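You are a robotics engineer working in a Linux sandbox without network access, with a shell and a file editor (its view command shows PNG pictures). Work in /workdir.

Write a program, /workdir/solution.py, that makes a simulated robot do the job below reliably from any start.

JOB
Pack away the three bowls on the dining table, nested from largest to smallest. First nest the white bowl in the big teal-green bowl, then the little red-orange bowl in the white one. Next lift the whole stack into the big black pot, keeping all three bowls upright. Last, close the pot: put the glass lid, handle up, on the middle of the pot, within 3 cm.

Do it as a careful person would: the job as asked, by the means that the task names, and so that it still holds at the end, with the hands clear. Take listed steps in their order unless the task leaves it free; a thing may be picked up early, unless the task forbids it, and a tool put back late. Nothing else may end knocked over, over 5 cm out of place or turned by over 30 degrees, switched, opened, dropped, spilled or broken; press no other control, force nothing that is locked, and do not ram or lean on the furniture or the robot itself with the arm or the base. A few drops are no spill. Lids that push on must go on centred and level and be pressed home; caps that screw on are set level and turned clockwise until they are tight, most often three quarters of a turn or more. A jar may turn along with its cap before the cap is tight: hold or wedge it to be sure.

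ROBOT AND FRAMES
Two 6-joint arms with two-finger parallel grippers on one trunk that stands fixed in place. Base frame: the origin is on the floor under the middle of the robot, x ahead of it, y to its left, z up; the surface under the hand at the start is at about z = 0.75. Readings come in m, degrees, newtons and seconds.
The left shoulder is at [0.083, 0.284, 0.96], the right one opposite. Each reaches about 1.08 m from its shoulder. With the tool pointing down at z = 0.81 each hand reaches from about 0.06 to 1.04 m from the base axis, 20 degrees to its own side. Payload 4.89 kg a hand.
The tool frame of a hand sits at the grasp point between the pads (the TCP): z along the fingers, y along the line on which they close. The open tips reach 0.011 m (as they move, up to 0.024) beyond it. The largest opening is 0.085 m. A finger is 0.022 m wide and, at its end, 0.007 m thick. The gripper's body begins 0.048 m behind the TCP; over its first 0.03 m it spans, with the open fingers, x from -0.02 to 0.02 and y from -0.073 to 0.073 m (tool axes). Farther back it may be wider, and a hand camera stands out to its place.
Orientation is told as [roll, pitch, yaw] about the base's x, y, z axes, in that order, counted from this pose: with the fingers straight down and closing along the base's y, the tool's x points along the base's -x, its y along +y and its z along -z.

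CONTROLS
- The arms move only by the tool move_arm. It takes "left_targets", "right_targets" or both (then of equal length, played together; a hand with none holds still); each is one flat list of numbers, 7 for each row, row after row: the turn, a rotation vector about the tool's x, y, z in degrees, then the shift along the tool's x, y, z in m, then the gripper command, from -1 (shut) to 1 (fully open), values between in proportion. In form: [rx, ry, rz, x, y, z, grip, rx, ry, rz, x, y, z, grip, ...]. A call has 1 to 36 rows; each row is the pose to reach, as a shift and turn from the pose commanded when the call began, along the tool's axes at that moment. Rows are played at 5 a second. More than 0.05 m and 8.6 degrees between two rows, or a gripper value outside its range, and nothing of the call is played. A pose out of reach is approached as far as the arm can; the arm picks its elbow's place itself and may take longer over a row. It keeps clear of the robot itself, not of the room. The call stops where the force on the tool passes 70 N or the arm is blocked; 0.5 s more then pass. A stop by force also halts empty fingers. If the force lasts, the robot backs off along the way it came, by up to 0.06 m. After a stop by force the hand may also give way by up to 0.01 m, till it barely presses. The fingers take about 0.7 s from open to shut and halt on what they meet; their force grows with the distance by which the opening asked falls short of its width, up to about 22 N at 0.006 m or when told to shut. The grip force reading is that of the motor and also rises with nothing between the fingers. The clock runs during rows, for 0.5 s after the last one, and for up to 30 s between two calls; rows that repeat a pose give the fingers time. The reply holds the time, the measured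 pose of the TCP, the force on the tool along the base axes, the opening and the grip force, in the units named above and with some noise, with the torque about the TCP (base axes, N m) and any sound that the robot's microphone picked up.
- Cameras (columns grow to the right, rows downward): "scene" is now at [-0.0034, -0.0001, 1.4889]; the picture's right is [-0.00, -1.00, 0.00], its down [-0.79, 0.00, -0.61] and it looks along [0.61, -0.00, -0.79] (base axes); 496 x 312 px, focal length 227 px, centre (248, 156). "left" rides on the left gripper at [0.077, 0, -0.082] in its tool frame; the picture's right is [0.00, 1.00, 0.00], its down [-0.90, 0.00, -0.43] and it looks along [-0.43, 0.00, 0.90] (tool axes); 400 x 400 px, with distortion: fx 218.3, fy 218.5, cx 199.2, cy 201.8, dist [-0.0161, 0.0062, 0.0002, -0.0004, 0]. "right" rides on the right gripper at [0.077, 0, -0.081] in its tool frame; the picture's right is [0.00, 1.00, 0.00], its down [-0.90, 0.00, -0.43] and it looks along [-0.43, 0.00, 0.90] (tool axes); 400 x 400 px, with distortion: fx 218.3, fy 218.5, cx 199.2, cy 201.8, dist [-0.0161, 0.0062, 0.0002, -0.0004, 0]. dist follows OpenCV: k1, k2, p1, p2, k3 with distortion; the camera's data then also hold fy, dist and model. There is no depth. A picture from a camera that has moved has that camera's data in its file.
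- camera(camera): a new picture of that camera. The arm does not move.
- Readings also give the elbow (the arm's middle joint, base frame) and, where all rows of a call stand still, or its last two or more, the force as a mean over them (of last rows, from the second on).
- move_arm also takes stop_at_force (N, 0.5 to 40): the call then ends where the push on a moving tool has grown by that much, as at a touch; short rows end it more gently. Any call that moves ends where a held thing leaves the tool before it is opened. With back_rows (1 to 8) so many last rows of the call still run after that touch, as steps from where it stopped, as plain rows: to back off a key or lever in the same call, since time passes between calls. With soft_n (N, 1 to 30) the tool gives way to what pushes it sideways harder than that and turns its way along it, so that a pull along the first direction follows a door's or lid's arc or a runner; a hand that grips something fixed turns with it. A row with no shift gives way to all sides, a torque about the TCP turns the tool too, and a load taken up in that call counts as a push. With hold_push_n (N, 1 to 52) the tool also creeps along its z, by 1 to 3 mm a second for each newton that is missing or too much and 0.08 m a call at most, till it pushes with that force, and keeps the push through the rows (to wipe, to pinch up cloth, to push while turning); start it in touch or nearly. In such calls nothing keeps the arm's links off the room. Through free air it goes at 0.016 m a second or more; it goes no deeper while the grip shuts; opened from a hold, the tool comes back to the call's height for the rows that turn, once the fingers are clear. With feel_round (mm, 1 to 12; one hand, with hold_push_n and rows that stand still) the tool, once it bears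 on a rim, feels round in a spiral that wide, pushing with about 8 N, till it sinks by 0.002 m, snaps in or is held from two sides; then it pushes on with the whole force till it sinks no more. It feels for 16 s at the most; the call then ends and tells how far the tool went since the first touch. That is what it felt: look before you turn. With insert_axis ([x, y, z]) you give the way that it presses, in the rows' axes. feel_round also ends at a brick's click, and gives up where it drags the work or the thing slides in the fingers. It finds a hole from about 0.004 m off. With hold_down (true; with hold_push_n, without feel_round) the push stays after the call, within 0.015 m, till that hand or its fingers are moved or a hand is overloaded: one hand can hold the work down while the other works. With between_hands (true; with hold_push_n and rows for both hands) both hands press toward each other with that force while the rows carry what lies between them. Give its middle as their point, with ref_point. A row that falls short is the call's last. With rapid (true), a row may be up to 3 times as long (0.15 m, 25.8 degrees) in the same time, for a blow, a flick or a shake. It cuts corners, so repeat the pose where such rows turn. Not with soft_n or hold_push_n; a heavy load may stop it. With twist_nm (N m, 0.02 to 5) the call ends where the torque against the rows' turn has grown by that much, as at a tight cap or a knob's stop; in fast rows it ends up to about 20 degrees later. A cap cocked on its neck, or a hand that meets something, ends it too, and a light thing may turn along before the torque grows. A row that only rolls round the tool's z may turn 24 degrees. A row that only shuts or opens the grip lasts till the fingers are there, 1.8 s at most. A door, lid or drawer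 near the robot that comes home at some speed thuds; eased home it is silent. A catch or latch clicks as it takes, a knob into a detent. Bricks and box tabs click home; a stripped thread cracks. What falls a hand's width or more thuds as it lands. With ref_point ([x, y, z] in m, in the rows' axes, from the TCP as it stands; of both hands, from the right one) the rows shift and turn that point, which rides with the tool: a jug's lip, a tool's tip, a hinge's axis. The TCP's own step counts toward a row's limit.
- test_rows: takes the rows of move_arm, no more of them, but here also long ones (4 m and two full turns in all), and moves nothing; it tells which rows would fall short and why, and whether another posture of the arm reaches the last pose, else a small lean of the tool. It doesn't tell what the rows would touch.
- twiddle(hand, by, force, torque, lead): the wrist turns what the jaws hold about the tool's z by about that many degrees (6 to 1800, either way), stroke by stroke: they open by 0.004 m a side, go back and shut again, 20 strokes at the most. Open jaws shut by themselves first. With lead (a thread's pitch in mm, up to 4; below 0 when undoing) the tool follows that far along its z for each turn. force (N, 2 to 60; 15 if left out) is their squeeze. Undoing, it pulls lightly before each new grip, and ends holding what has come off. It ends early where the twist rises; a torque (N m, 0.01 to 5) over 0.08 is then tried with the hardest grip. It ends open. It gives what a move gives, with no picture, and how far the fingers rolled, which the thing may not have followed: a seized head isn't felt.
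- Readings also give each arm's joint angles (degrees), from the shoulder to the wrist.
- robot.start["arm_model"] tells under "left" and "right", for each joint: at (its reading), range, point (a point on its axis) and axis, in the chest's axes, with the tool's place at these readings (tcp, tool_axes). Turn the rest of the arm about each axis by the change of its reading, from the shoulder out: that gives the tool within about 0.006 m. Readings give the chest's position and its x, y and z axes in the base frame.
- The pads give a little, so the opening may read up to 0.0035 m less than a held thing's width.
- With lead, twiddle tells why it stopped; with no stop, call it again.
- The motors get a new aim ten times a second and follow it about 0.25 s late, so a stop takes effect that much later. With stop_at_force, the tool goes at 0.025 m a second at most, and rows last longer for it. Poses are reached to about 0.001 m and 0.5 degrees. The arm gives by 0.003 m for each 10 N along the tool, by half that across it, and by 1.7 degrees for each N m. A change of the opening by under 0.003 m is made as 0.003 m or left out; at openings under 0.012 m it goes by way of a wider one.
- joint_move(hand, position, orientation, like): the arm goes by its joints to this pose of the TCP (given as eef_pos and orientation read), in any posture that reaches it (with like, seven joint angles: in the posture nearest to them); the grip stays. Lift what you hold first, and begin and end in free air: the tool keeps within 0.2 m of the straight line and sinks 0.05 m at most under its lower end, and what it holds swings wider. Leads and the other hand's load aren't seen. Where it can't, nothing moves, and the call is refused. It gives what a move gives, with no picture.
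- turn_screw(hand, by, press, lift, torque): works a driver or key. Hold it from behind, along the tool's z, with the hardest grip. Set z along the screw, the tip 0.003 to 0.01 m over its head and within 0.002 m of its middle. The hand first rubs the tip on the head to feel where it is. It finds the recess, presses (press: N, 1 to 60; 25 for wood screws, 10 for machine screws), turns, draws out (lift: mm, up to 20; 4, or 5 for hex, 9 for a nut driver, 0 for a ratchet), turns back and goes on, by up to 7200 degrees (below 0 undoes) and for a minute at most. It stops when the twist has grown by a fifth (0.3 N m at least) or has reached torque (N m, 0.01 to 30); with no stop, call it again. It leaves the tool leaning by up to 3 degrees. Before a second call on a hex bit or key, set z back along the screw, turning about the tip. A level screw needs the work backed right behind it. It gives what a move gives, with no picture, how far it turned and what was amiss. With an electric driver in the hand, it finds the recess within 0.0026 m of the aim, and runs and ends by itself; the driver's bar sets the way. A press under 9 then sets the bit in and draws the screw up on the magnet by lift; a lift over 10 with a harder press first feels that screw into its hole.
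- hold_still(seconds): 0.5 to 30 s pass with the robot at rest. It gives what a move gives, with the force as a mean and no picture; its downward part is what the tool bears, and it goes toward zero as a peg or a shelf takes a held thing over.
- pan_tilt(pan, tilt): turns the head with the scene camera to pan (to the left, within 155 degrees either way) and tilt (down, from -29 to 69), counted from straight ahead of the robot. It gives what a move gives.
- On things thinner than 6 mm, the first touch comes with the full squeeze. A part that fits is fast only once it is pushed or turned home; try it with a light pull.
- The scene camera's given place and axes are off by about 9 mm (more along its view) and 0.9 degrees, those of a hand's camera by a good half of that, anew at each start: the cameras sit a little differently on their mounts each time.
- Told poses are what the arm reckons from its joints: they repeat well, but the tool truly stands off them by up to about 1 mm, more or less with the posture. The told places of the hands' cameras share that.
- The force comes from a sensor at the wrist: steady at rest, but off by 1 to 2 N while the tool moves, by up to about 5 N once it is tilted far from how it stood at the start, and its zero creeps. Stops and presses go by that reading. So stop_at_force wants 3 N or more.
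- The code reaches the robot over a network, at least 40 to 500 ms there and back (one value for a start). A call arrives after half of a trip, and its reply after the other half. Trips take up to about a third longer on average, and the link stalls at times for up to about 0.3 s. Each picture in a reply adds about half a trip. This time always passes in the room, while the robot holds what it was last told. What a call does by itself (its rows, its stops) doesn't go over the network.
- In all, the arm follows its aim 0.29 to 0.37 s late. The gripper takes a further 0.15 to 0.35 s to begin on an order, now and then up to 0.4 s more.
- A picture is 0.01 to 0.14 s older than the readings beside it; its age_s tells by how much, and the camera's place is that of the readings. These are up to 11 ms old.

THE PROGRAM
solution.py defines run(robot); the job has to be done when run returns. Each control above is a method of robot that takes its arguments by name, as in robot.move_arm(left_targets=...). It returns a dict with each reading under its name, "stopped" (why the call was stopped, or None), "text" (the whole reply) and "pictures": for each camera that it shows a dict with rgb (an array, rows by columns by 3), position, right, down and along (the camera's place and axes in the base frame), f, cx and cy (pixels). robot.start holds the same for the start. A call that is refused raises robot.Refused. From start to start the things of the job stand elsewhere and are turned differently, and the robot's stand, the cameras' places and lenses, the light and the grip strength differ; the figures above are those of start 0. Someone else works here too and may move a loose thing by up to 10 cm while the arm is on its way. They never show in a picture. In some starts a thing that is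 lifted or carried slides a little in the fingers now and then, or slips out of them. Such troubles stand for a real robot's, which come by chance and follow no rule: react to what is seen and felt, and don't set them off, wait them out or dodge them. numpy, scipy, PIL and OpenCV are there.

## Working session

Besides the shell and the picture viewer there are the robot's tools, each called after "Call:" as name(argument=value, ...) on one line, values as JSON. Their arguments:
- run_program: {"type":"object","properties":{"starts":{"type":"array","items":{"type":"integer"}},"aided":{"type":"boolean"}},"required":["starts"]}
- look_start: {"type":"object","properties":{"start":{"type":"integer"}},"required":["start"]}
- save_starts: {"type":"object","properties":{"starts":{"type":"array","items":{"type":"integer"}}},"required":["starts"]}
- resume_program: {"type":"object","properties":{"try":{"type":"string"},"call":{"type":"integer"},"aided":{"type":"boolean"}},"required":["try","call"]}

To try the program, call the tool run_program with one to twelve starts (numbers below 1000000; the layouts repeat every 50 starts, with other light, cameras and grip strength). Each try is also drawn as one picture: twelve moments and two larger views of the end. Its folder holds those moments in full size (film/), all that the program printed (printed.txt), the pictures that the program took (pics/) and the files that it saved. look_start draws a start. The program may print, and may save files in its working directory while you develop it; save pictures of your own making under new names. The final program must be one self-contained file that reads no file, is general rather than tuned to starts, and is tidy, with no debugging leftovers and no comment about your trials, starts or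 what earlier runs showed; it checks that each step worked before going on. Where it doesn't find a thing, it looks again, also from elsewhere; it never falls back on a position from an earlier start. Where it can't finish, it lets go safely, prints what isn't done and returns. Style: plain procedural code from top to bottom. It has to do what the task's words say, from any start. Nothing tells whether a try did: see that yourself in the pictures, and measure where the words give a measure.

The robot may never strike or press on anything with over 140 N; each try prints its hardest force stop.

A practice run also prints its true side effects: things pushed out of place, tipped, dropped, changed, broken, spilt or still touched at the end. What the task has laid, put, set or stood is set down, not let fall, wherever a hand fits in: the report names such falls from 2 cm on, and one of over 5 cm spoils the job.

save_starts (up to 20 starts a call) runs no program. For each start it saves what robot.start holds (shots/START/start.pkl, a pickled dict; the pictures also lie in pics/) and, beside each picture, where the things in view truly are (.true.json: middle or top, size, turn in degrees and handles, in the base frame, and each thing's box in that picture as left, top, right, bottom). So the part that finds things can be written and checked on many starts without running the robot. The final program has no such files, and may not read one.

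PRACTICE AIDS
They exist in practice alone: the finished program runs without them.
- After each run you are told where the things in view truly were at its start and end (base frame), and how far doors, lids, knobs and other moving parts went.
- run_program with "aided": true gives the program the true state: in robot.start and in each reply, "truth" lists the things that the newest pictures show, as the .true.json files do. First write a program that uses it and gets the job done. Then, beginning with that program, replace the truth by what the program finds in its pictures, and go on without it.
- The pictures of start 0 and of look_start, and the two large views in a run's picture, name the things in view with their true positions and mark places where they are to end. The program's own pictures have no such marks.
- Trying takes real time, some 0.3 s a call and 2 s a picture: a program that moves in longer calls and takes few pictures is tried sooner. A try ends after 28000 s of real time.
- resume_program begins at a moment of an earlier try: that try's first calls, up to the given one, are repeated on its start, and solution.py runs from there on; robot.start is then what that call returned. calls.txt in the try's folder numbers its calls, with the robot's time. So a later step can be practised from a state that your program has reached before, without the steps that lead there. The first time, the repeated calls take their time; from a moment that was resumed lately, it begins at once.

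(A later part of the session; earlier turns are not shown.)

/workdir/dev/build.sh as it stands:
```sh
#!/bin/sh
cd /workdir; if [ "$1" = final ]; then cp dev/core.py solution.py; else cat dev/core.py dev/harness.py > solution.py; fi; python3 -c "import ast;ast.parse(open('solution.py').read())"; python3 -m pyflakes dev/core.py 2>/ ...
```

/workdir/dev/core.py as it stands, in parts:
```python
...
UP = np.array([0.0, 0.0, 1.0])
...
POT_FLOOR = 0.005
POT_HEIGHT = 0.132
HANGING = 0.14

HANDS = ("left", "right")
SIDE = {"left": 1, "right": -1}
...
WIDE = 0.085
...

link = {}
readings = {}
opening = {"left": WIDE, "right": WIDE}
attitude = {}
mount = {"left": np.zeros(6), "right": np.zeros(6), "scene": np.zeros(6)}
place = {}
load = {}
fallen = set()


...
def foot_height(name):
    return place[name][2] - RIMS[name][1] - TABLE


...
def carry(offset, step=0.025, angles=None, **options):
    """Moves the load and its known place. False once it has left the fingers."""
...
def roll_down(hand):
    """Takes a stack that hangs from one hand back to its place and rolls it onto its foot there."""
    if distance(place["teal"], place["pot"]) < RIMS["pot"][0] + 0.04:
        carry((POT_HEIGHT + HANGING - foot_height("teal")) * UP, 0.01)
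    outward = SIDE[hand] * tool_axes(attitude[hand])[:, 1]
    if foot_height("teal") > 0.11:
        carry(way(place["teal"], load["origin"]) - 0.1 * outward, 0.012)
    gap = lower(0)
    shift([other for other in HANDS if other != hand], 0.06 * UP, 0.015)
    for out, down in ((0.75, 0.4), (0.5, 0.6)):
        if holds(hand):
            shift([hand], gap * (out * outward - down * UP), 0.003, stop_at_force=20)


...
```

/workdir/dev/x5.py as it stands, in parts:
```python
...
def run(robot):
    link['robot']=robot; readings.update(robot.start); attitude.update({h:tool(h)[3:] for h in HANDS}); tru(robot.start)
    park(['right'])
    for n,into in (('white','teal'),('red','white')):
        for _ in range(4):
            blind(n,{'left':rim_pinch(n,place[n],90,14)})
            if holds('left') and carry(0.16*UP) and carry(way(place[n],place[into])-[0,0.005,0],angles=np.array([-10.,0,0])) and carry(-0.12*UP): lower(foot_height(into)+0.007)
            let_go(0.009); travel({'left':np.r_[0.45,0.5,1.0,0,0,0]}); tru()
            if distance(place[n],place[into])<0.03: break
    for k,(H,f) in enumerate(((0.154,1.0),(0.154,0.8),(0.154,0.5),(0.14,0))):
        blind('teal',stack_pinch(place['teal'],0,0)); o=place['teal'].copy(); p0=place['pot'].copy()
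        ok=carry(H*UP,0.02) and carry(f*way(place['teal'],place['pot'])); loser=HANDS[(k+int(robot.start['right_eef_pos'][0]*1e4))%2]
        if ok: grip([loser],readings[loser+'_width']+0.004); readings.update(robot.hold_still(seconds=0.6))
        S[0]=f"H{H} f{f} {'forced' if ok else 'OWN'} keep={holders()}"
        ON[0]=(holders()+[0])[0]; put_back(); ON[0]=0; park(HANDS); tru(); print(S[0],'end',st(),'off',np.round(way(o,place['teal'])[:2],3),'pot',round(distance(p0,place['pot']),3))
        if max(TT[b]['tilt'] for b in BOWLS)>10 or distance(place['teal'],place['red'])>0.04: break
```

Call:
run_program(starts=[3,63,67,68], aided=true)

```text
start 3: the program ran to its end; ended at 93 s after 40 calls; force stops 0; side effects: snack bowl tipped; snack bowl was dropped, not set down; snack bowl was let fall 9 cm into its place; picture: runs/018_start3/film.png
truly, at the start (base frame, m): soup bowl middle [0.452, 0.214, 0.783], turned 50.0 degrees; snack bowl middle [0.463, -0.057, 0.796], turned -74.0 degrees; salsa bowl middle [0.66, 0.27, 0.772], turned 90.0 degrees; stock pot top [0.77, -0.02, 0.755], turned 90.0 degrees; pot lid middle [0.617, -0.376, 0.783], turned 70.0 degrees; stock pot middle [0.77, -0.02, 0.816], turned 90.0 degrees; domino middle [0.614, 0.309, 0.754], turned 160.0 degrees; domino middle [0.632, 0.361, 0.754], turned 137.0 degrees; domino middle [0.694, 0.36, 0.754], turned 152.0 degrees; domino middle [0.62, 0.411, 0.754], turned -176.0 degrees
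truly, at the end (base frame, m): soup bowl middle [0.766, -0.049, 0.807], turned 40.0 degrees; snack bowl middle [0.77, -0.062, 0.823], turned -70.0 degrees; salsa bowl middle [0.763, -0.039, 0.795], turned 78.0 degrees; stock pot top [0.77, -0.02, 0.755], turned 90.0 degrees; pot lid middle [0.617, -0.376, 0.783], turned 70.0 degrees; stock pot middle [0.77, -0.02, 0.816], turned 90.0 degrees; domino box middle [0.48, 0.5, 0.775], turned 94.0 degrees; domino middle [0.585, 0.497, 0.754], turned -26.0 degrees; domino middle [0.603, 0.541, 0.754], turned -84.0 degrees; domino middle [0.62, 0.411, 0.754], turned -176.0 degrees; domino middle [0.65, 0.544, 0.754], turned 123.0 degrees; domino middle [0.583, 0.683, 0.754], turned -53.0 degrees; domino middle [0.671, 0.481, 0.754], turned 157.0 degrees; domino middle [0.634, 0.672, 0.754], turned -86.0 degrees; domino middle [0.632, 0.361, 0.754], turned 137.0 degrees; domino middle [0.677, 0.41, 0.754], turned -118.0 degrees
truly, parts that move: remote cooler key slides from 0 (shut) to 2 (open) mm: -0 at the start, -0 to -0 on the way, -0 at the end; remote warmer key slides from 0 (shut) to 2 (open) mm: -0 at the start, -0 to -0 on the way, -0 at the end; remote power key slides from 0 (shut) to 2 (open) mm: -0 at the start, -0 to -0 on the way, -0 at the end
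H0.154 f1.0 forced keep=[] end t40 w37 r36 y-0.06 off [ 0.307 -0.005] pot 0.0

start 63: the program ran to its end; ended at 284 s after 101 calls; force stops 0; side effects: snack bowl was dropped, not set down; snack bowl was let fall 3 cm into its place; picture: runs/018_start63/film.png
truly, at the start (base frame, m): soup bowl middle [0.422, 0.248, 0.783], turned -95.0 degrees; snack bowl middle [0.467, -0.028, 0.796], turned 0.0 degrees; salsa bowl middle [0.61, 0.32, 0.772], turned 90.0 degrees; stock pot top [0.72, 0.03, 0.755], turned 90.0 degrees; pot lid middle [0.542, -0.327, 0.783], turned -179.0 degrees; stock pot middle [0.72, 0.03, 0.816], turned 90.0 degrees; domino middle [0.564, 0.359, 0.754], turned 160.0 degrees; domino middle [0.644, 0.41, 0.754], turned 152.0 degrees; domino middle [0.582, 0.411, 0.754], turned 137.0 degrees; domino middle [0.759, 0.354, 0.754], turned 158.0 degrees; domino middle [0.734, 0.412, 0.754], turned -129.0 degrees; domino middle [0.627, 0.46, 0.754], turned -118.0 degrees; domino middle [0.692, 0.443, 0.754], turned 164.0 degrees; domino middle [0.57, 0.461, 0.754], turned -176.0 degrees; domino middle [0.818, 0.377, 0.754], turned -20.0 degrees; domino middle [0.621, 0.531, 0.754], turned 157.0 degrees
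truly, at the end (base frame, m): soup bowl middle [0.497, 0.147, 0.789], turned -137.0 degrees; snack bowl middle [0.495, 0.156, 0.795], turned -15.0 degrees; salsa bowl middle [0.507, 0.136, 0.786], turned 41.0 degrees; stock pot top [0.719, 0.006, 0.755], turned 90.0 degrees; pot lid middle [0.542, -0.327, 0.783], turned -179.0 degrees; stock pot middle [0.719, 0.006, 0.816], turned 90.0 degrees; domino box middle [0.43, 0.55, 0.775], turned 94.0 degrees; domino middle [0.535, 0.547, 0.754], turned -26.0 degrees; domino middle [0.553, 0.591, 0.754], turned -84.0 degrees; domino middle [0.57, 0.461, 0.754], turned -176.0 degrees; domino middle [0.6, 0.594, 0.754], turned 123.0 degrees; domino middle [0.582, 0.411, 0.754], turned 137.0 degrees; domino middle [0.621, 0.531, 0.754], turned 157.0 degrees; domino middle [0.627, 0.46, 0.754], turned -118.0 degrees; domino middle [0.561, 0.364, 0.754], turned 161.0 degrees; domino middle [0.644, 0.41, 0.754], turned 152.0 degrees
truly, parts that move: remote cooler key slides from 0 (shut) to 2 (open) mm: -0 at the start, -0 to -0 on the way, -0 at the end; remote warmer key slides from 0 (shut) to 2 (open) mm: -0 at the start, -0 to -0 on the way, -0 at the end; remote power key slides from 0 (shut) to 2 (open) mm: -0 at the start, -0 to -0 on the way, -0 at the end
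H0.154 f1.0 forced keep=['right'] z1.12w11 z1.12w11 z1.02w11 z0.96w11! z0.92w7 z0.85w8 end t0 w0 r0 y-0.07 off [ 0.001 -0.037] pot 0.023
H0.154 f0.8 forced keep=['left'] z1.12w13 z1.12w13 z1.02w13 z0.94w13! z0.90w7 z0.85w11 end t0 w0 r0 y-0.05 off [-0.01   0.016] pot 0.001
H0.154 f0.5 forced keep=['right'] z1.12w12 z1.12w12 z1.02w12 z0.94w11! z0.90w5 z0.85w8 end t0 w0 r0 y-0.06 off [ 0.006 -0.01 ] pot 0.001
H0.14 f0 forced keep=[] end t0 w0 r0 y0.16 off [0.031 0.215] pot 0.0

start 67: the program ran to its end; ended at 322 s after 108 calls; force stops 0; side effects: soup bowl was let fall 3 cm into its place; picture: runs/018_start67/film.png
truly, at the start (base frame, m): soup bowl middle [0.352, 0.354, 0.783], turned -171.0 degrees; snack bowl middle [0.367, -0.024, 0.796], turned 179.0 degrees; salsa bowl middle [0.56, 0.32, 0.772], turned 90.0 degrees; stock pot top [0.664, 0.066, 0.755], turned 97.0 degrees; pot lid middle [0.389, -0.308, 0.783], turned -2.0 degrees; stock pot middle [0.664, 0.066, 0.816], turned 97.0 degrees; domino middle [0.577, 0.46, 0.754], turned -118.0 degrees; domino middle [0.571, 0.531, 0.754], turned 157.0 degrees; domino middle [0.52, 0.461, 0.754], turned -176.0 degrees; domino middle [0.634, 0.528, 0.754], turned 126.0 degrees; domino middle [0.594, 0.41, 0.754], turned 152.0 degrees; domino middle [0.642, 0.443, 0.754], turned 164.0 degrees; domino middle [0.532, 0.411, 0.754], turned 137.0 degrees; domino middle [0.485, 0.547, 0.754], turned -26.0 degrees; domino middle [0.55, 0.594, 0.754], turned 123.0 degrees; domino middle [0.688, 0.537, 0.754], turned -83.0 degrees
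truly, at the end (base frame, m): soup bowl middle [0.351, 0.043, 0.789], turned -139.0 degrees; snack bowl middle [0.35, 0.027, 0.795], turned 167.0 degrees; salsa bowl middle [0.348, 0.045, 0.785], turned 85.0 degrees; stock pot top [0.66, 0.057, 0.755], turned 97.0 degrees; pot lid middle [0.389, -0.308, 0.783], turned -2.0 degrees; stock pot middle [0.66, 0.057, 0.816], turned 97.0 degrees; domino box middle [0.38, 0.55, 0.775], turned 94.0 degrees; domino middle [0.485, 0.547, 0.754], turned -26.0 degrees; domino middle [0.503, 0.591, 0.754], turned -84.0 degrees; domino middle [0.52, 0.461, 0.754], turned -176.0 degrees; domino middle [0.571, 0.531, 0.754], turned 157.0 degrees; domino middle [0.55, 0.594, 0.754], turned 123.0 degrees; domino middle [0.532, 0.411, 0.754], turned 137.0 degrees; domino middle [0.577, 0.46, 0.754], turned -118.0 degrees; domino middle [0.512, 0.362, 0.754], turned 161.0 degrees; domino middle [0.594, 0.41, 0.754], turned 152.0 degrees
truly, parts that move: remote cooler key slides from 0 (shut) to 2 (open) mm: -0 at the start, -0 to -0 on the way, -0 at the end; remote warmer key slides from 0 (shut) to 2 (open) mm: -0 at the start, -0 to -0 on the way, -0 at the end
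H0.154 f1.0 forced keep=['right'] z1.12w11 z1.12w11 z1.02w11 z0.93w11! z0.90w6 z0.85w9 end t0 w1 r1 y-0.03 off [-0.001 -0.001] pot 0.008
H0.154 f0.8 forced keep=['left'] z1.12w10 z1.12w10 z1.02w10 z0.92w10 z0.92w10! z0.89w6 z0.85w10 end t0 w1 r1 y-0.04 off [-0.013 -0.012] pot 0.004
H0.154 f0.5 forced keep=['right'] z1.12w7 z1.12w7 z1.02w7 z0.92w8 z0.91w7! z0.89w3 z0.85w7 end t0 w0 r0 y-0.02 off [0.009 0.013] pot 0.001
H0.14 f0 forced keep=['left'] z0.99w6 z0.96w6! z0.95w5! z0.94w4! end t0 w0 r0 y0.03 off [-0.012  0.051] pot 0.0

start 68: the program ran to its end; ended at 251 s after 96 calls; force stops 0; side effects: none; picture: runs/018_start68/film.png
truly, at the start (base frame, m): soup bowl middle [0.407, 0.329, 0.783], turned -121.0 degrees; snack bowl middle [0.465, 0.04, 0.796], turned 84.0 degrees; salsa bowl middle [0.61, 0.32, 0.772], turned 90.0 degrees; stock pot top [0.72, 0.03, 0.755], turned 90.0 degrees; pot lid middle [0.529, -0.327, 0.783], turned 75.0 degrees; stock pot middle [0.72, 0.03, 0.816], turned 90.0 degrees; domino middle [0.644, 0.41, 0.754], turned 152.0 degrees; domino middle [0.582, 0.411, 0.754], turned 137.0 degrees; domino middle [0.564, 0.359, 0.754], turned 160.0 degrees; domino middle [0.627, 0.46, 0.754], turned -118.0 degrees; domino middle [0.692, 0.443, 0.754], turned 164.0 degrees; domino middle [0.57, 0.461, 0.754], turned -176.0 degrees; domino middle [0.734, 0.412, 0.754], turned -129.0 degrees; domino middle [0.759, 0.354, 0.754], turned 158.0 degrees; domino middle [0.621, 0.531, 0.754], turned 157.0 degrees; domino middle [0.684, 0.528, 0.754], turned 126.0 degrees
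truly, at the end (base frame, m): soup bowl middle [0.448, 0.058, 0.79], turned -115.0 degrees; snack bowl middle [0.445, 0.042, 0.795], turned 75.0 degrees; salsa bowl middle [0.447, 0.073, 0.786], turned 94.0 degrees; pot lid middle [0.529, -0.327, 0.783], turned 75.0 degrees; stock pot middle [0.694, 0.031, 0.816], turned 97.0 degrees; domino box middle [0.43, 0.55, 0.775], turned 94.0 degrees; domino middle [0.535, 0.547, 0.754], turned -26.0 degrees; domino middle [0.553, 0.591, 0.754], turned -84.0 degrees; domino middle [0.57, 0.461, 0.754], turned -176.0 degrees; domino middle [0.6, 0.594, 0.754], turned 123.0 degrees; domino middle [0.582, 0.411, 0.754], turned 137.0 degrees; domino middle [0.621, 0.531, 0.754], turned 157.0 degrees; domino middle [0.627, 0.46, 0.754], turned -118.0 degrees; domino middle [0.56, 0.365, 0.754], turned 161.0 degrees; domino middle [0.644, 0.41, 0.754], turned 152.0 degrees; domino middle [0.533, 0.733, 0.754], turned -53.0 degrees
truly, parts that move: remote cooler key slides from 0 (shut) to 2 (open) mm: -0 at the start, -0 to -0 on the way, -0 at the end; remote warmer key slides from 0 (shut) to 2 (open) mm: -0 at the start, -0 to -0 on the way, -0 at the end; remote power key slides from 0 (shut) to 2 (open) mm: -0 at the start, -0 to -0 on the way, -0 at the end
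H0.154 f1.0 forced keep=['left'] z1.12w10 z1.12w10 z1.02w10 z0.94w9! z0.90w4 z0.86w6! end t0 w0 r0 y0.05 off [0.003 0.009] pot 0.013
H0.154 f0.8 forced keep=['right'] z1.12w8 z1.12w9 z1.02w9 z0.94w8! z0.90w4 z0.86w6! end t0 w0 r0 y0.03 off [-0.016 -0.015] pot 0.025
H0.154 f0.5 OWN keep=['left'] z0.92w8! z0.92w8 z0.89w4 z0.85w7 end t0 w0 r0 y0.13 off [-0.01   0.097] pot 0.0
H0.14 f0 OWN keep=['right'] z0.92w8! z0.92w8 z0.89w4 z0.85w7 end t0 w0 r0 y0.04 off [ 0.003 -0.089] pot 0.0
```

```bash
cd /workdir; sed -i 's/for out, down in ((0.75, 0.4), (0.5, 0.6)):/for out, down in ((0.35, 0.08), (0.45, 0.34), (0.45, 0.58)):/' dev/core.py; sed -i 's/((0.154,1.0),(0.154,0.8),(0.154,0.5),(0.14,0))/((0.14,0),(0.06,0),(0.154,0.1),(0.10,0),(0.14,0))/' dev/x5.py; cat dev/core.py dev/x5.py > solution.py
```

```text
(no output)
```

Call:
run_program(starts=[67,3,12], aided=true)

```text
start 67: the program ran to its end; ended at 311 s after 130 calls; force stops 0; side effects: none; picture: runs/019_start67/film.png
truly, at the start (base frame, m): soup bowl middle [0.352, 0.354, 0.783], turned -171.0 degrees; snack bowl middle [0.367, -0.024, 0.796], turned 179.0 degrees; salsa bowl middle [0.56, 0.32, 0.772], turned 90.0 degrees; stock pot top [0.664, 0.066, 0.755], turned 97.0 degrees; pot lid middle [0.389, -0.308, 0.783], turned -2.0 degrees; stock pot middle [0.664, 0.066, 0.816], turned 97.0 degrees; domino middle [0.577, 0.46, 0.754], turned -118.0 degrees; domino middle [0.571, 0.531, 0.754], turned 157.0 degrees; domino middle [0.52, 0.461, 0.754], turned -176.0 degrees; domino middle [0.634, 0.528, 0.754], turned 126.0 degrees; domino middle [0.594, 0.41, 0.754], turned 152.0 degrees; domino middle [0.642, 0.443, 0.754], turned 164.0 degrees; domino middle [0.532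, 0.411, 0.754], turned 137.0 degrees; domino middle [0.485, 0.547, 0.754], turned -26.0 degrees; domino middle [0.55, 0.594, 0.754], turned 123.0 degrees; domino middle [0.688, 0.537, 0.754], turned -83.0 degrees
truly, at the end (base frame, m): soup bowl middle [0.335, -0.013, 0.789], turned -139.0 degrees; snack bowl middle [0.338, -0.027, 0.795], turned 165.0 degrees; salsa bowl middle [0.333, -0.01, 0.785], turned 131.0 degrees; stock pot top [0.664, 0.066, 0.755], turned 97.0 degrees; pot lid middle [0.389, -0.308, 0.783], turned -2.0 degrees; stock pot middle [0.664, 0.066, 0.816], turned 97.0 degrees; domino box middle [0.38, 0.55, 0.775], turned 94.0 degrees; domino middle [0.485, 0.547, 0.754], turned -26.0 degrees; domino middle [0.503, 0.591, 0.754], turned -84.0 degrees; domino middle [0.52, 0.461, 0.754], turned -176.0 degrees; domino middle [0.571, 0.531, 0.754], turned 157.0 degrees; domino middle [0.55, 0.594, 0.754], turned 123.0 degrees; domino middle [0.532, 0.411, 0.754], turned 137.0 degrees; domino middle [0.577, 0.46, 0.754], turned -118.0 degrees; domino middle [0.512, 0.362, 0.754], turned 161.0 degrees; domino middle [0.594, 0.41, 0.754], turned 152.0 degrees
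H0.14 f0 forced keep=['right'] z0.98w10 z0.96w10! z0.95w8 z0.94w7! z0.93w7! end t0 w0 r0 y-0.08 off [-0.002 -0.058] pot 0.0
H0.06 f0 forced keep=['left'] z0.89w4! z0.89w4 z0.87w5 z0.85w8 end t0 w0 r0 y-0.03 off [-0.006  0.055] pot 0.0
H0.154 f0.1 forced keep=['right'] z1.00w7 z0.95w7! z0.95w6 z0.93w5! z0.93w4! end t0 w0 r0 y-0.08 off [-0.017 -0.053] pot 0.0
H0.1 f0 forced keep=['left'] z0.92w8! z0.92w6 z0.89w4 z0.85w6 end t0 w0 r0 y0.01 off [-0.005  0.094] pot 0.0
H0.14 f0 forced keep=['right'] z0.99w7 z0.95w7! z0.94w6 z0.93w5! z0.92w5! end t0 w0 r0 y-0.03 off [ 0.001 -0.041] pot 0.0

start 3: the program ran to its end; ended at 273 s after 113 calls; force stops 0; side effects: none; picture: runs/019_start3/film.png
truly, at the start (base frame, m): soup bowl middle [0.452, 0.214, 0.783], turned 50.0 degrees; snack bowl middle [0.463, -0.057, 0.796], turned -74.0 degrees; salsa bowl middle [0.66, 0.27, 0.772], turned 90.0 degrees; stock pot top [0.77, -0.02, 0.755], turned 90.0 degrees; pot lid middle [0.617, -0.376, 0.783], turned 70.0 degrees; stock pot middle [0.77, -0.02, 0.816], turned 90.0 degrees; domino middle [0.614, 0.309, 0.754], turned 160.0 degrees; domino middle [0.632, 0.361, 0.754], turned 137.0 degrees; domino middle [0.694, 0.36, 0.754], turned 152.0 degrees; domino middle [0.62, 0.411, 0.754], turned -176.0 degrees
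truly, at the end (base frame, m): soup bowl middle [0.466, 0.022, 0.789], turned 46.0 degrees; snack bowl middle [0.461, 0.008, 0.795], turned -75.0 degrees; salsa bowl middle [0.465, 0.036, 0.785], turned 77.0 degrees; stock pot top [0.77, -0.02, 0.755], turned 90.0 degrees; pot lid middle [0.617, -0.376, 0.783], turned 70.0 degrees; stock pot middle [0.77, -0.02, 0.816], turned 90.0 degrees; domino box middle [0.48, 0.5, 0.775], turned 94.0 degrees; domino middle [0.585, 0.497, 0.754], turned -26.0 degrees; domino middle [0.603, 0.541, 0.754], turned -84.0 degrees; domino middle [0.65, 0.544, 0.754], turned 123.0 degrees; domino middle [0.62, 0.411, 0.754], turned -176.0 degrees; domino middle [0.583, 0.683, 0.754], turned -53.0 degrees; domino middle [0.671, 0.481, 0.754], turned 157.0 degrees; domino middle [0.634, 0.672, 0.754], turned -86.0 degrees; domino middle [0.632, 0.361, 0.754], turned 137.0 degrees; domino middle [0.677, 0.41, 0.754], turned -118.0 degrees
H0.14 f0 forced keep=['right'] z0.98w8 z0.94w7! z0.93w6 z0.92w5! z0.87w4 end t0 w0 r0 y-0.07 off [ 0.002 -0.016] pot 0.0
H0.06 f0 OWN keep=['left'] z0.89w3! z0.89w4 z0.89w3 z0.87w5 z0.85w7 end t0 w0 r0 y-0.01 off [-0.001  0.061] pot 0.0
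H0.154 f0.1 OWN keep=['right'] z0.91w6! z0.91w6 z0.90w5 z0.88w3 z0.85w7 end t0 w0 r0 y-0.09 off [-0.002 -0.08 ] pot 0.0
H0.1 f0 forced keep=['left'] z0.93w7! z0.92w6 z0.90w4 z0.85w6 end t0 w0 r0 y0.01 off [0.    0.104] pot 0.0
H0.14 f0 forced keep=['right'] z0.98w8 z0.93w8! z0.92w7 z0.90w4 z0.85w6 end t0 w0 r0 y0.01 off [-0.001 -0.004] pot 0.0

start 12: the program ran to its end; ended at 304 s after 116 calls; force stops 0; side effects: none; picture: runs/019_start12/film.png
truly, at the start (base frame, m): soup bowl middle [0.378, 0.316, 0.783], turned -5.0 degrees; snack bowl middle [0.418, 0.044, 0.796], turned -95.0 degrees; salsa bowl middle [0.61, 0.37, 0.772], turned 90.0 degrees; stock pot top [0.72, 0.08, 0.755], turned 90.0 degrees; pot lid middle [0.614, -0.275, 0.783], turned -4.0 degrees; stock pot middle [0.72, 0.08, 0.816], turned 90.0 degrees; domino middle [0.564, 0.409, 0.754], turned 160.0 degrees; domino middle [0.581, 0.462, 0.754], turned 137.0 degrees; domino middle [0.57, 0.512, 0.754], turned -176.0 degrees; domino middle [0.643, 0.46, 0.754], turned 152.0 degrees; domino middle [0.627, 0.51, 0.754], turned -118.0 degrees; domino box middle [0.43, 0.6, 0.775], turned 94.0 degrees; domino middle [0.535, 0.597, 0.754], turned -26.0 degrees; domino middle [0.692, 0.494, 0.754], turned 164.0 degrees; domino middle [0.621, 0.581, 0.754], turned 157.0 degrees; domino middle [0.734, 0.463, 0.754], turned -129.0 degrees
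truly, at the end (base frame, m): soup bowl middle [0.405, 0.247, 0.789], turned -16.0 degrees; snack bowl middle [0.403, 0.235, 0.795], turned -105.0 degrees; salsa bowl middle [0.402, 0.256, 0.785], turned 73.0 degrees; pot lid middle [0.614, -0.275, 0.783], turned -4.0 degrees; stock pot middle [0.72, 0.08, 0.816], turned 90.0 degrees; domino box middle [0.43, 0.6, 0.775], turned 94.0 degrees; domino middle [0.535, 0.597, 0.754], turned -26.0 degrees; domino middle [0.57, 0.512, 0.754], turned -176.0 degrees; domino middle [0.581, 0.462, 0.754], turned 137.0 degrees; domino middle [0.558, 0.417, 0.754], turned 161.0 degrees; domino middle [0.553, 0.641, 0.754], turned -84.0 degrees; domino middle [0.627, 0.51, 0.754], turned -118.0 degrees; domino middle [0.621, 0.581, 0.754], turned 157.0 degrees; domino middle [0.6, 0.644, 0.754], turned 123.0 degrees; domino middle [0.643, 0.46, 0.754], turned 152.0 degrees; domino middle [0.684, 0.579, 0.754], turned 126.0 degrees
H0.14 f0 OWN keep=['left'] z0.91w8! z0.91w8 z0.91w7 z0.89w4 z0.85w8 end t0 w0 r0 y0.13 off [-0.01   0.084] pot 0.0
H0.06 f0 forced keep=['left'] z0.89w3! z0.89w3 z0.87w4 z0.85w6 end t0 w0 r0 y0.18 off [-0.005  0.057] pot 0.0
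H0.154 f0.1 forced keep=['right'] z1.00w8 z0.93w7! z0.93w6 z0.90w4 z0.85w5 end t0 w0 r0 y0.18 off [ 0.    -0.007] pot 0.0
H0.1 f0 forced keep=['left'] z0.93w7! z0.93w6 z0.90w4 z0.85w6 end t0 w0 r0 y0.28 off [0.    0.106] pot 0.0
H0.14 f0 forced keep=['right'] z0.98w7 z0.95w7! z0.94w6 z0.93w5! z0.93w4! end t0 w0 r0 y0.23 off [ 0.    -0.049] pot 0.0
```

```bash
cd /workdir; sed -i 's/for out, down in ((0.35, 0.08), (0.45, 0.34), (0.45, 0.58)):/for out, down in ((0.4, 0.12), (0.4, 0.19), (0.35, 0.29), (0.25, 0.4)):/' dev/core.py; sed -i 's/((0.14,0),(0.06,0),(0.154,0.1),(0.10,0),(0.14,0))/((0.14,0),(0.154,0.1),(0.07,0),(0.14,0),(0.14,0))/' dev/x5.py; cat dev/core.py dev/x5.py > solution.py
```

```text
(no output)
```

Call:
run_program(starts=[67,12], aided=true)

```text
start 67: the program ran to its end; ended at 316 s after 120 calls; force stops 0; side effects: bowl was dropped, not set down; soup bowl was let fall 6 cm into its place; picture: runs/020_start67/film.png
truly, at the start (base frame, m): soup bowl middle [0.352, 0.354, 0.783], turned -171.0 degrees; snack bowl middle [0.367, -0.024, 0.796], turned 179.0 degrees; salsa bowl middle [0.56, 0.32, 0.772], turned 90.0 degrees; stock pot top [0.664, 0.066, 0.755], turned 97.0 degrees; pot lid middle [0.389, -0.308, 0.783], turned -2.0 degrees; stock pot middle [0.664, 0.066, 0.816], turned 97.0 degrees; domino middle [0.577, 0.46, 0.754], turned -118.0 degrees; domino middle [0.571, 0.531, 0.754], turned 157.0 degrees; domino middle [0.52, 0.461, 0.754], turned -176.0 degrees; domino middle [0.634, 0.528, 0.754], turned 126.0 degrees; domino middle [0.594, 0.41, 0.754], turned 152.0 degrees; domino middle [0.642, 0.443, 0.754], turned 164.0 degrees; domino middle [0.532, 0.411, 0.754], turned 137.0 degrees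; domino middle [0.485, 0.547, 0.754], turned -26.0 degrees; domino middle [0.55, 0.594, 0.754], turned 123.0 degrees; domino middle [0.688, 0.537, 0.754], turned -83.0 degrees
truly, at the end (base frame, m): soup bowl middle [0.365, -0.15, 0.791], turned -175.0 degrees; snack bowl middle [0.366, -0.166, 0.798], turned -175.0 degrees; salsa bowl middle [0.363, -0.136, 0.786], turned 33.0 degrees; stock pot top [0.664, 0.066, 0.755], turned 97.0 degrees; pot lid middle [0.385, -0.336, 0.783], turned 0.0 degrees; stock pot middle [0.664, 0.066, 0.816], turned 97.0 degrees; domino box middle [0.38, 0.55, 0.775], turned 94.0 degrees; domino middle [0.485, 0.547, 0.754], turned -26.0 degrees; domino middle [0.503, 0.591, 0.754], turned -84.0 degrees; domino middle [0.52, 0.461, 0.754], turned -176.0 degrees; domino middle [0.571, 0.531, 0.754], turned 157.0 degrees; domino middle [0.55, 0.594, 0.754], turned 123.0 degrees; domino middle [0.532, 0.411, 0.754], turned 137.0 degrees; domino middle [0.577, 0.46, 0.754], turned -118.0 degrees; domino middle [0.513, 0.362, 0.754], turned 161.0 degrees; domino middle [0.594, 0.41, 0.754], turned 152.0 degrees
H0.14 f0 forced keep=[] end t9 w9 r9 y-0.21 off [-0.005 -0.182] pot 0.0
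H0.154 f0.1 forced keep=['left'] z0.99w11 z0.99w11! z0.97w11 z0.95w11 z0.93w8! z0.92w8! end t0 w0 r0 y-0.09 off [0.01 0.12] pot 0.0
H0.07 f0 forced keep=['right'] z0.91w9! z0.91w8 z0.89w7 z0.88w7 z0.86w8! end t4 w4 r4 y-0.18 off [-0.003 -0.091] pot 0.0
H0.14 f0 forced keep=['left'] z0.98w10 z0.97w10! z0.95w8 z0.93w7 z0.90w6 z0.86w8 end t0 w0 r0 y-0.12 off [0.    0.058] pot 0.0
H0.14 f0 forced keep=['right'] z0.98w10 z0.96w10! z0.94w8 z0.92w7 z0.89w6 z0.87w7! end t3 w3 r3 y-0.17 off [-0.003 -0.047] pot 0.0

start 12: the program ran to its end; ended at 291 s after 110 calls; force stops 0; side effects: none; picture: runs/020_start12/film.png
truly, at the start (base frame, m): soup bowl middle [0.378, 0.316, 0.783], turned -5.0 degrees; snack bowl middle [0.418, 0.044, 0.796], turned -95.0 degrees; salsa bowl middle [0.61, 0.37, 0.772], turned 90.0 degrees; stock pot top [0.72, 0.08, 0.755], turned 90.0 degrees; pot lid middle [0.614, -0.275, 0.783], turned -4.0 degrees; stock pot middle [0.72, 0.08, 0.816], turned 90.0 degrees; domino middle [0.564, 0.409, 0.754], turned 160.0 degrees; domino middle [0.581, 0.462, 0.754], turned 137.0 degrees; domino middle [0.57, 0.512, 0.754], turned -176.0 degrees; domino middle [0.643, 0.46, 0.754], turned 152.0 degrees; domino middle [0.627, 0.51, 0.754], turned -118.0 degrees; domino box middle [0.43, 0.6, 0.775], turned 94.0 degrees; domino middle [0.535, 0.597, 0.754], turned -26.0 degrees; domino middle [0.692, 0.494, 0.754], turned 164.0 degrees; domino middle [0.621, 0.581, 0.754], turned 157.0 degrees; domino middle [0.734, 0.463, 0.754], turned -129.0 degrees
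truly, at the end (base frame, m): soup bowl middle [0.432, -0.004, 0.789], turned 41.0 degrees; snack bowl middle [0.428, -0.02, 0.795], turned -76.0 degrees; salsa bowl middle [0.433, 0.009, 0.785], turned 148.0 degrees; pot lid middle [0.614, -0.275, 0.783], turned -4.0 degrees; stock pot middle [0.72, 0.08, 0.816], turned 90.0 degrees; domino box middle [0.43, 0.6, 0.775], turned 94.0 degrees; domino middle [0.535, 0.597, 0.754], turned -26.0 degrees; domino middle [0.57, 0.512, 0.754], turned -176.0 degrees; domino middle [0.581, 0.462, 0.754], turned 137.0 degrees; domino middle [0.559, 0.416, 0.754], turned 161.0 degrees; domino middle [0.553, 0.641, 0.754], turned -84.0 degrees; domino middle [0.627, 0.51, 0.754], turned -118.0 degrees; domino middle [0.621, 0.581, 0.754], turned 157.0 degrees; domino middle [0.6, 0.644, 0.754], turned 123.0 degrees; domino middle [0.643, 0.46, 0.754], turned 152.0 degrees; domino middle [0.684, 0.579, 0.754], turned 126.0 degrees
H0.14 f0 forced keep=['right'] z0.98w9 z0.95w9! z0.93w7 z0.91w5 z0.89w4 z0.86w6! end t0 w0 r0 y0.01 off [-0.003 -0.035] pot 0.0
H0.154 f0.1 forced keep=['left'] z1.00w8 z0.95w8! z0.94w6 z0.92w4 z0.89w4 z0.85w6 end t0 w0 r0 y0.05 off [0.02  0.043] pot 0.0
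H0.07 f0 OWN keep=[] end t0 w0 r0 y0.01 off [ 0.003 -0.039] pot 0.0
H0.14 f0 OWN keep=['left'] z0.98w9 z0.95w9! z0.95w9 z0.94w7 z0.92w5 z0.89w4 z0.86w5! end t0 w0 r0 y0.06 off [-0.003  0.048] pot 0.0
H0.14 f0 OWN keep=['right'] z0.90w5! z0.90w6 z0.90w4 z0.89w3 z0.87w4 z0.85w7 end t0 w0 r0 y-0.02 off [-0.007 -0.081] pot 0.0
```

```bash
cd /workdir; python3 - <<'E'
s=open('dev/core.py').read()
s=s.replace("POT_HEIGHT = 0.132\nHANGING = 0.14\n","POT_HEIGHT = 0.132\n# How much lower the stack reaches, at most, when it hangs from one hand.\nHANGING = 0.13\n")
s=s.replace('carry((POT_HEIGHT + HANGING - foot_height("teal")) * UP, 0.01)','carry((POT_HEIGHT + HANGING + 0.01 - foot_height("teal")) * UP, 0.01)')
s=s.replace("- 0.1 * outward, 0.012)","- HANGING * outward, 0.012)")
s=s.replace('''link = {}
readings = {}
opening = {"left": WIDE, "right": WIDE}
attitude = {}
mount = {"left": np.zeros(6), "right": np.zeros(6), "scene": np.zeros(6)}
place = {}
load = {}
fallen = set()
''','''link = {}                                 # the robot
readings = {}                             # its newest readings
opening = {hand: WIDE for hand in HANDS}  # the opening asked of each gripper
attitude = {}                             # the angles asked of each hand
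mount = {camera: np.zeros(6) for camera in (*HANDS, "scene")}  # each camera's shift and turn on its mount
place = {}                                # each rim's last known pose
load = {}                                 # the thing in hand, its hands and where it came from
fallen = set()                            # things that may not stand upright
''')
open('dev/core.py','w').write(s)
E
dev/build.sh final; cp solution.py dev/final_v1.py; awk 'length>120' solution.py; sed -n 1,62p solution.py; sed -n '/^def roll_down/,/^def roomy/p' solution.py
```

```text
954 solution.py
"""Nests three bowls, lifts the stack into the pot and closes the pot with its lid.

Every thing is found by its round rim. The left hand moves the single bowls, both
hands lift the stack by opposite sides of its rim, and the right hand moves the lid.

A rim's pose is (x, y, z, tilt about x, tilt about y) in metres and radians.
A hand's pose is (x, y, z, roll, pitch, yaw) in metres and degrees.
"""

import cv2
import numpy as np
from scipy.ndimage import map_coordinates
from scipy.optimize import least_squares
from scipy.signal import fftconvolve
from scipy.spatial.transform import Rotation

UP = np.array([0.0, 0.0, 1.0])
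TABLE = 0.75

# Each rim: its radius, its height over the thing's foot, and half its thickness.
RIMS = {
    "teal": (0.103, 0.0894, 0.002),
    "white": (0.0731, 0.0633, 0.002),
    "red": (0.0478, 0.0415, 0.002),
    "pot": (0.1275, 0.134, 0.0035),
    "lid": (0.1254, 0.0038, 0.0036),
}
BOWLS = ("teal", "white", "red")
WALL_SLOPE = 14.0
BOWL_FLOOR = 0.007
POT_FLOOR = 0.005
POT_HEIGHT = 0.132
# How much lower the stack reaches, at most, when it hangs from one hand.
HANGING = 0.13

HANDS = ("left", "right")
SIDE = {"left": 1, "right": -1}
ARM_BASE = {"left": np.array([0.06, 0.42, 0.0]), "right": np.array([0.06, -0.42, 0.0])}
PARKED = {"left": np.array([0.45, 0.52, 1.1, 0, 0, 0]), "right": np.array([0.45, -0.52, 1.1, 0, 0, 0])}
WIDE = 0.085
FINGER_TIP = 0.024
CLEAR_HEIGHT = 0.93
VIEW_HEIGHT = {"teal": 1.0, "white": 0.95, "red": 0.93, "pot": 1.07, "lid": 1.05}

# How far a rim's height and tilt may be off what is expected.
KNOWN = (0.001, 0.005)
LOOSE = (0.008, 0.05)
FREE = (0.012, 0.2)
ATTEMPTS = 10

link = {}                                 # the robot
readings = {}                             # its newest readings
opening = {hand: WIDE for hand in HANDS}  # the opening asked of each gripper
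attitude = {}                             # the angles asked of each hand
mount = {camera: np.zeros(6) for camera in (*HANDS, "scene")}  # each camera's shift and turn on its mount
place = {}                                # each rim's last known pose
load = {}                                 # the thing in hand, its hands and where it came from
fallen = set()                            # things that may not stand upright


# ---------------------------------------------------------------- geometry

def roll_down(hand):
    """Takes a stack that hangs from one hand back to its place and rolls it onto its foot there."""
    if distance(place["teal"], place["pot"]) < RIMS["pot"][0] + 0.04:
        carry((POT_HEIGHT + HANGING + 0.01 - foot_height("teal")) * UP, 0.01)
    outward = SIDE[hand] * tool_axes(attitude[hand])[:, 1]
    if foot_height("teal") > 0.11:
        carry(way(place["teal"], load["origin"]) - HANGING * outward, 0.012)
    gap = lower(0)
    shift([other for other in HANDS if other != hand], 0.06 * UP, 0.015)
    for out, down in ((0.4, 0.12), (0.4, 0.19), (0.35, 0.29), (0.25, 0.4)):
        if holds(hand):
            shift([hand], gap * (out * outward - down * UP), 0.003, stop_at_force=20)


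def put_back():
    """Sets what is still held down where it came from, and frees the hands."""
    if not load:
        return
    name = load["name"]
    if secure() and distance(place[name], load["origin"]) > 0.03:
        carry(max(0, POT_HEIGHT + 0.025 - foot_height(name)) * UP)
        carry(np.zeros(3), angles=load["angles"])
        carry(way(place[name], load["origin"]))
    if secure():
        lower(0)
    if holders() and not secure():
        roll_down(holders()[0])
    let_go(0.02)


# ---------------------------------------------------------------- the bowls

def roomy(point, names):
```

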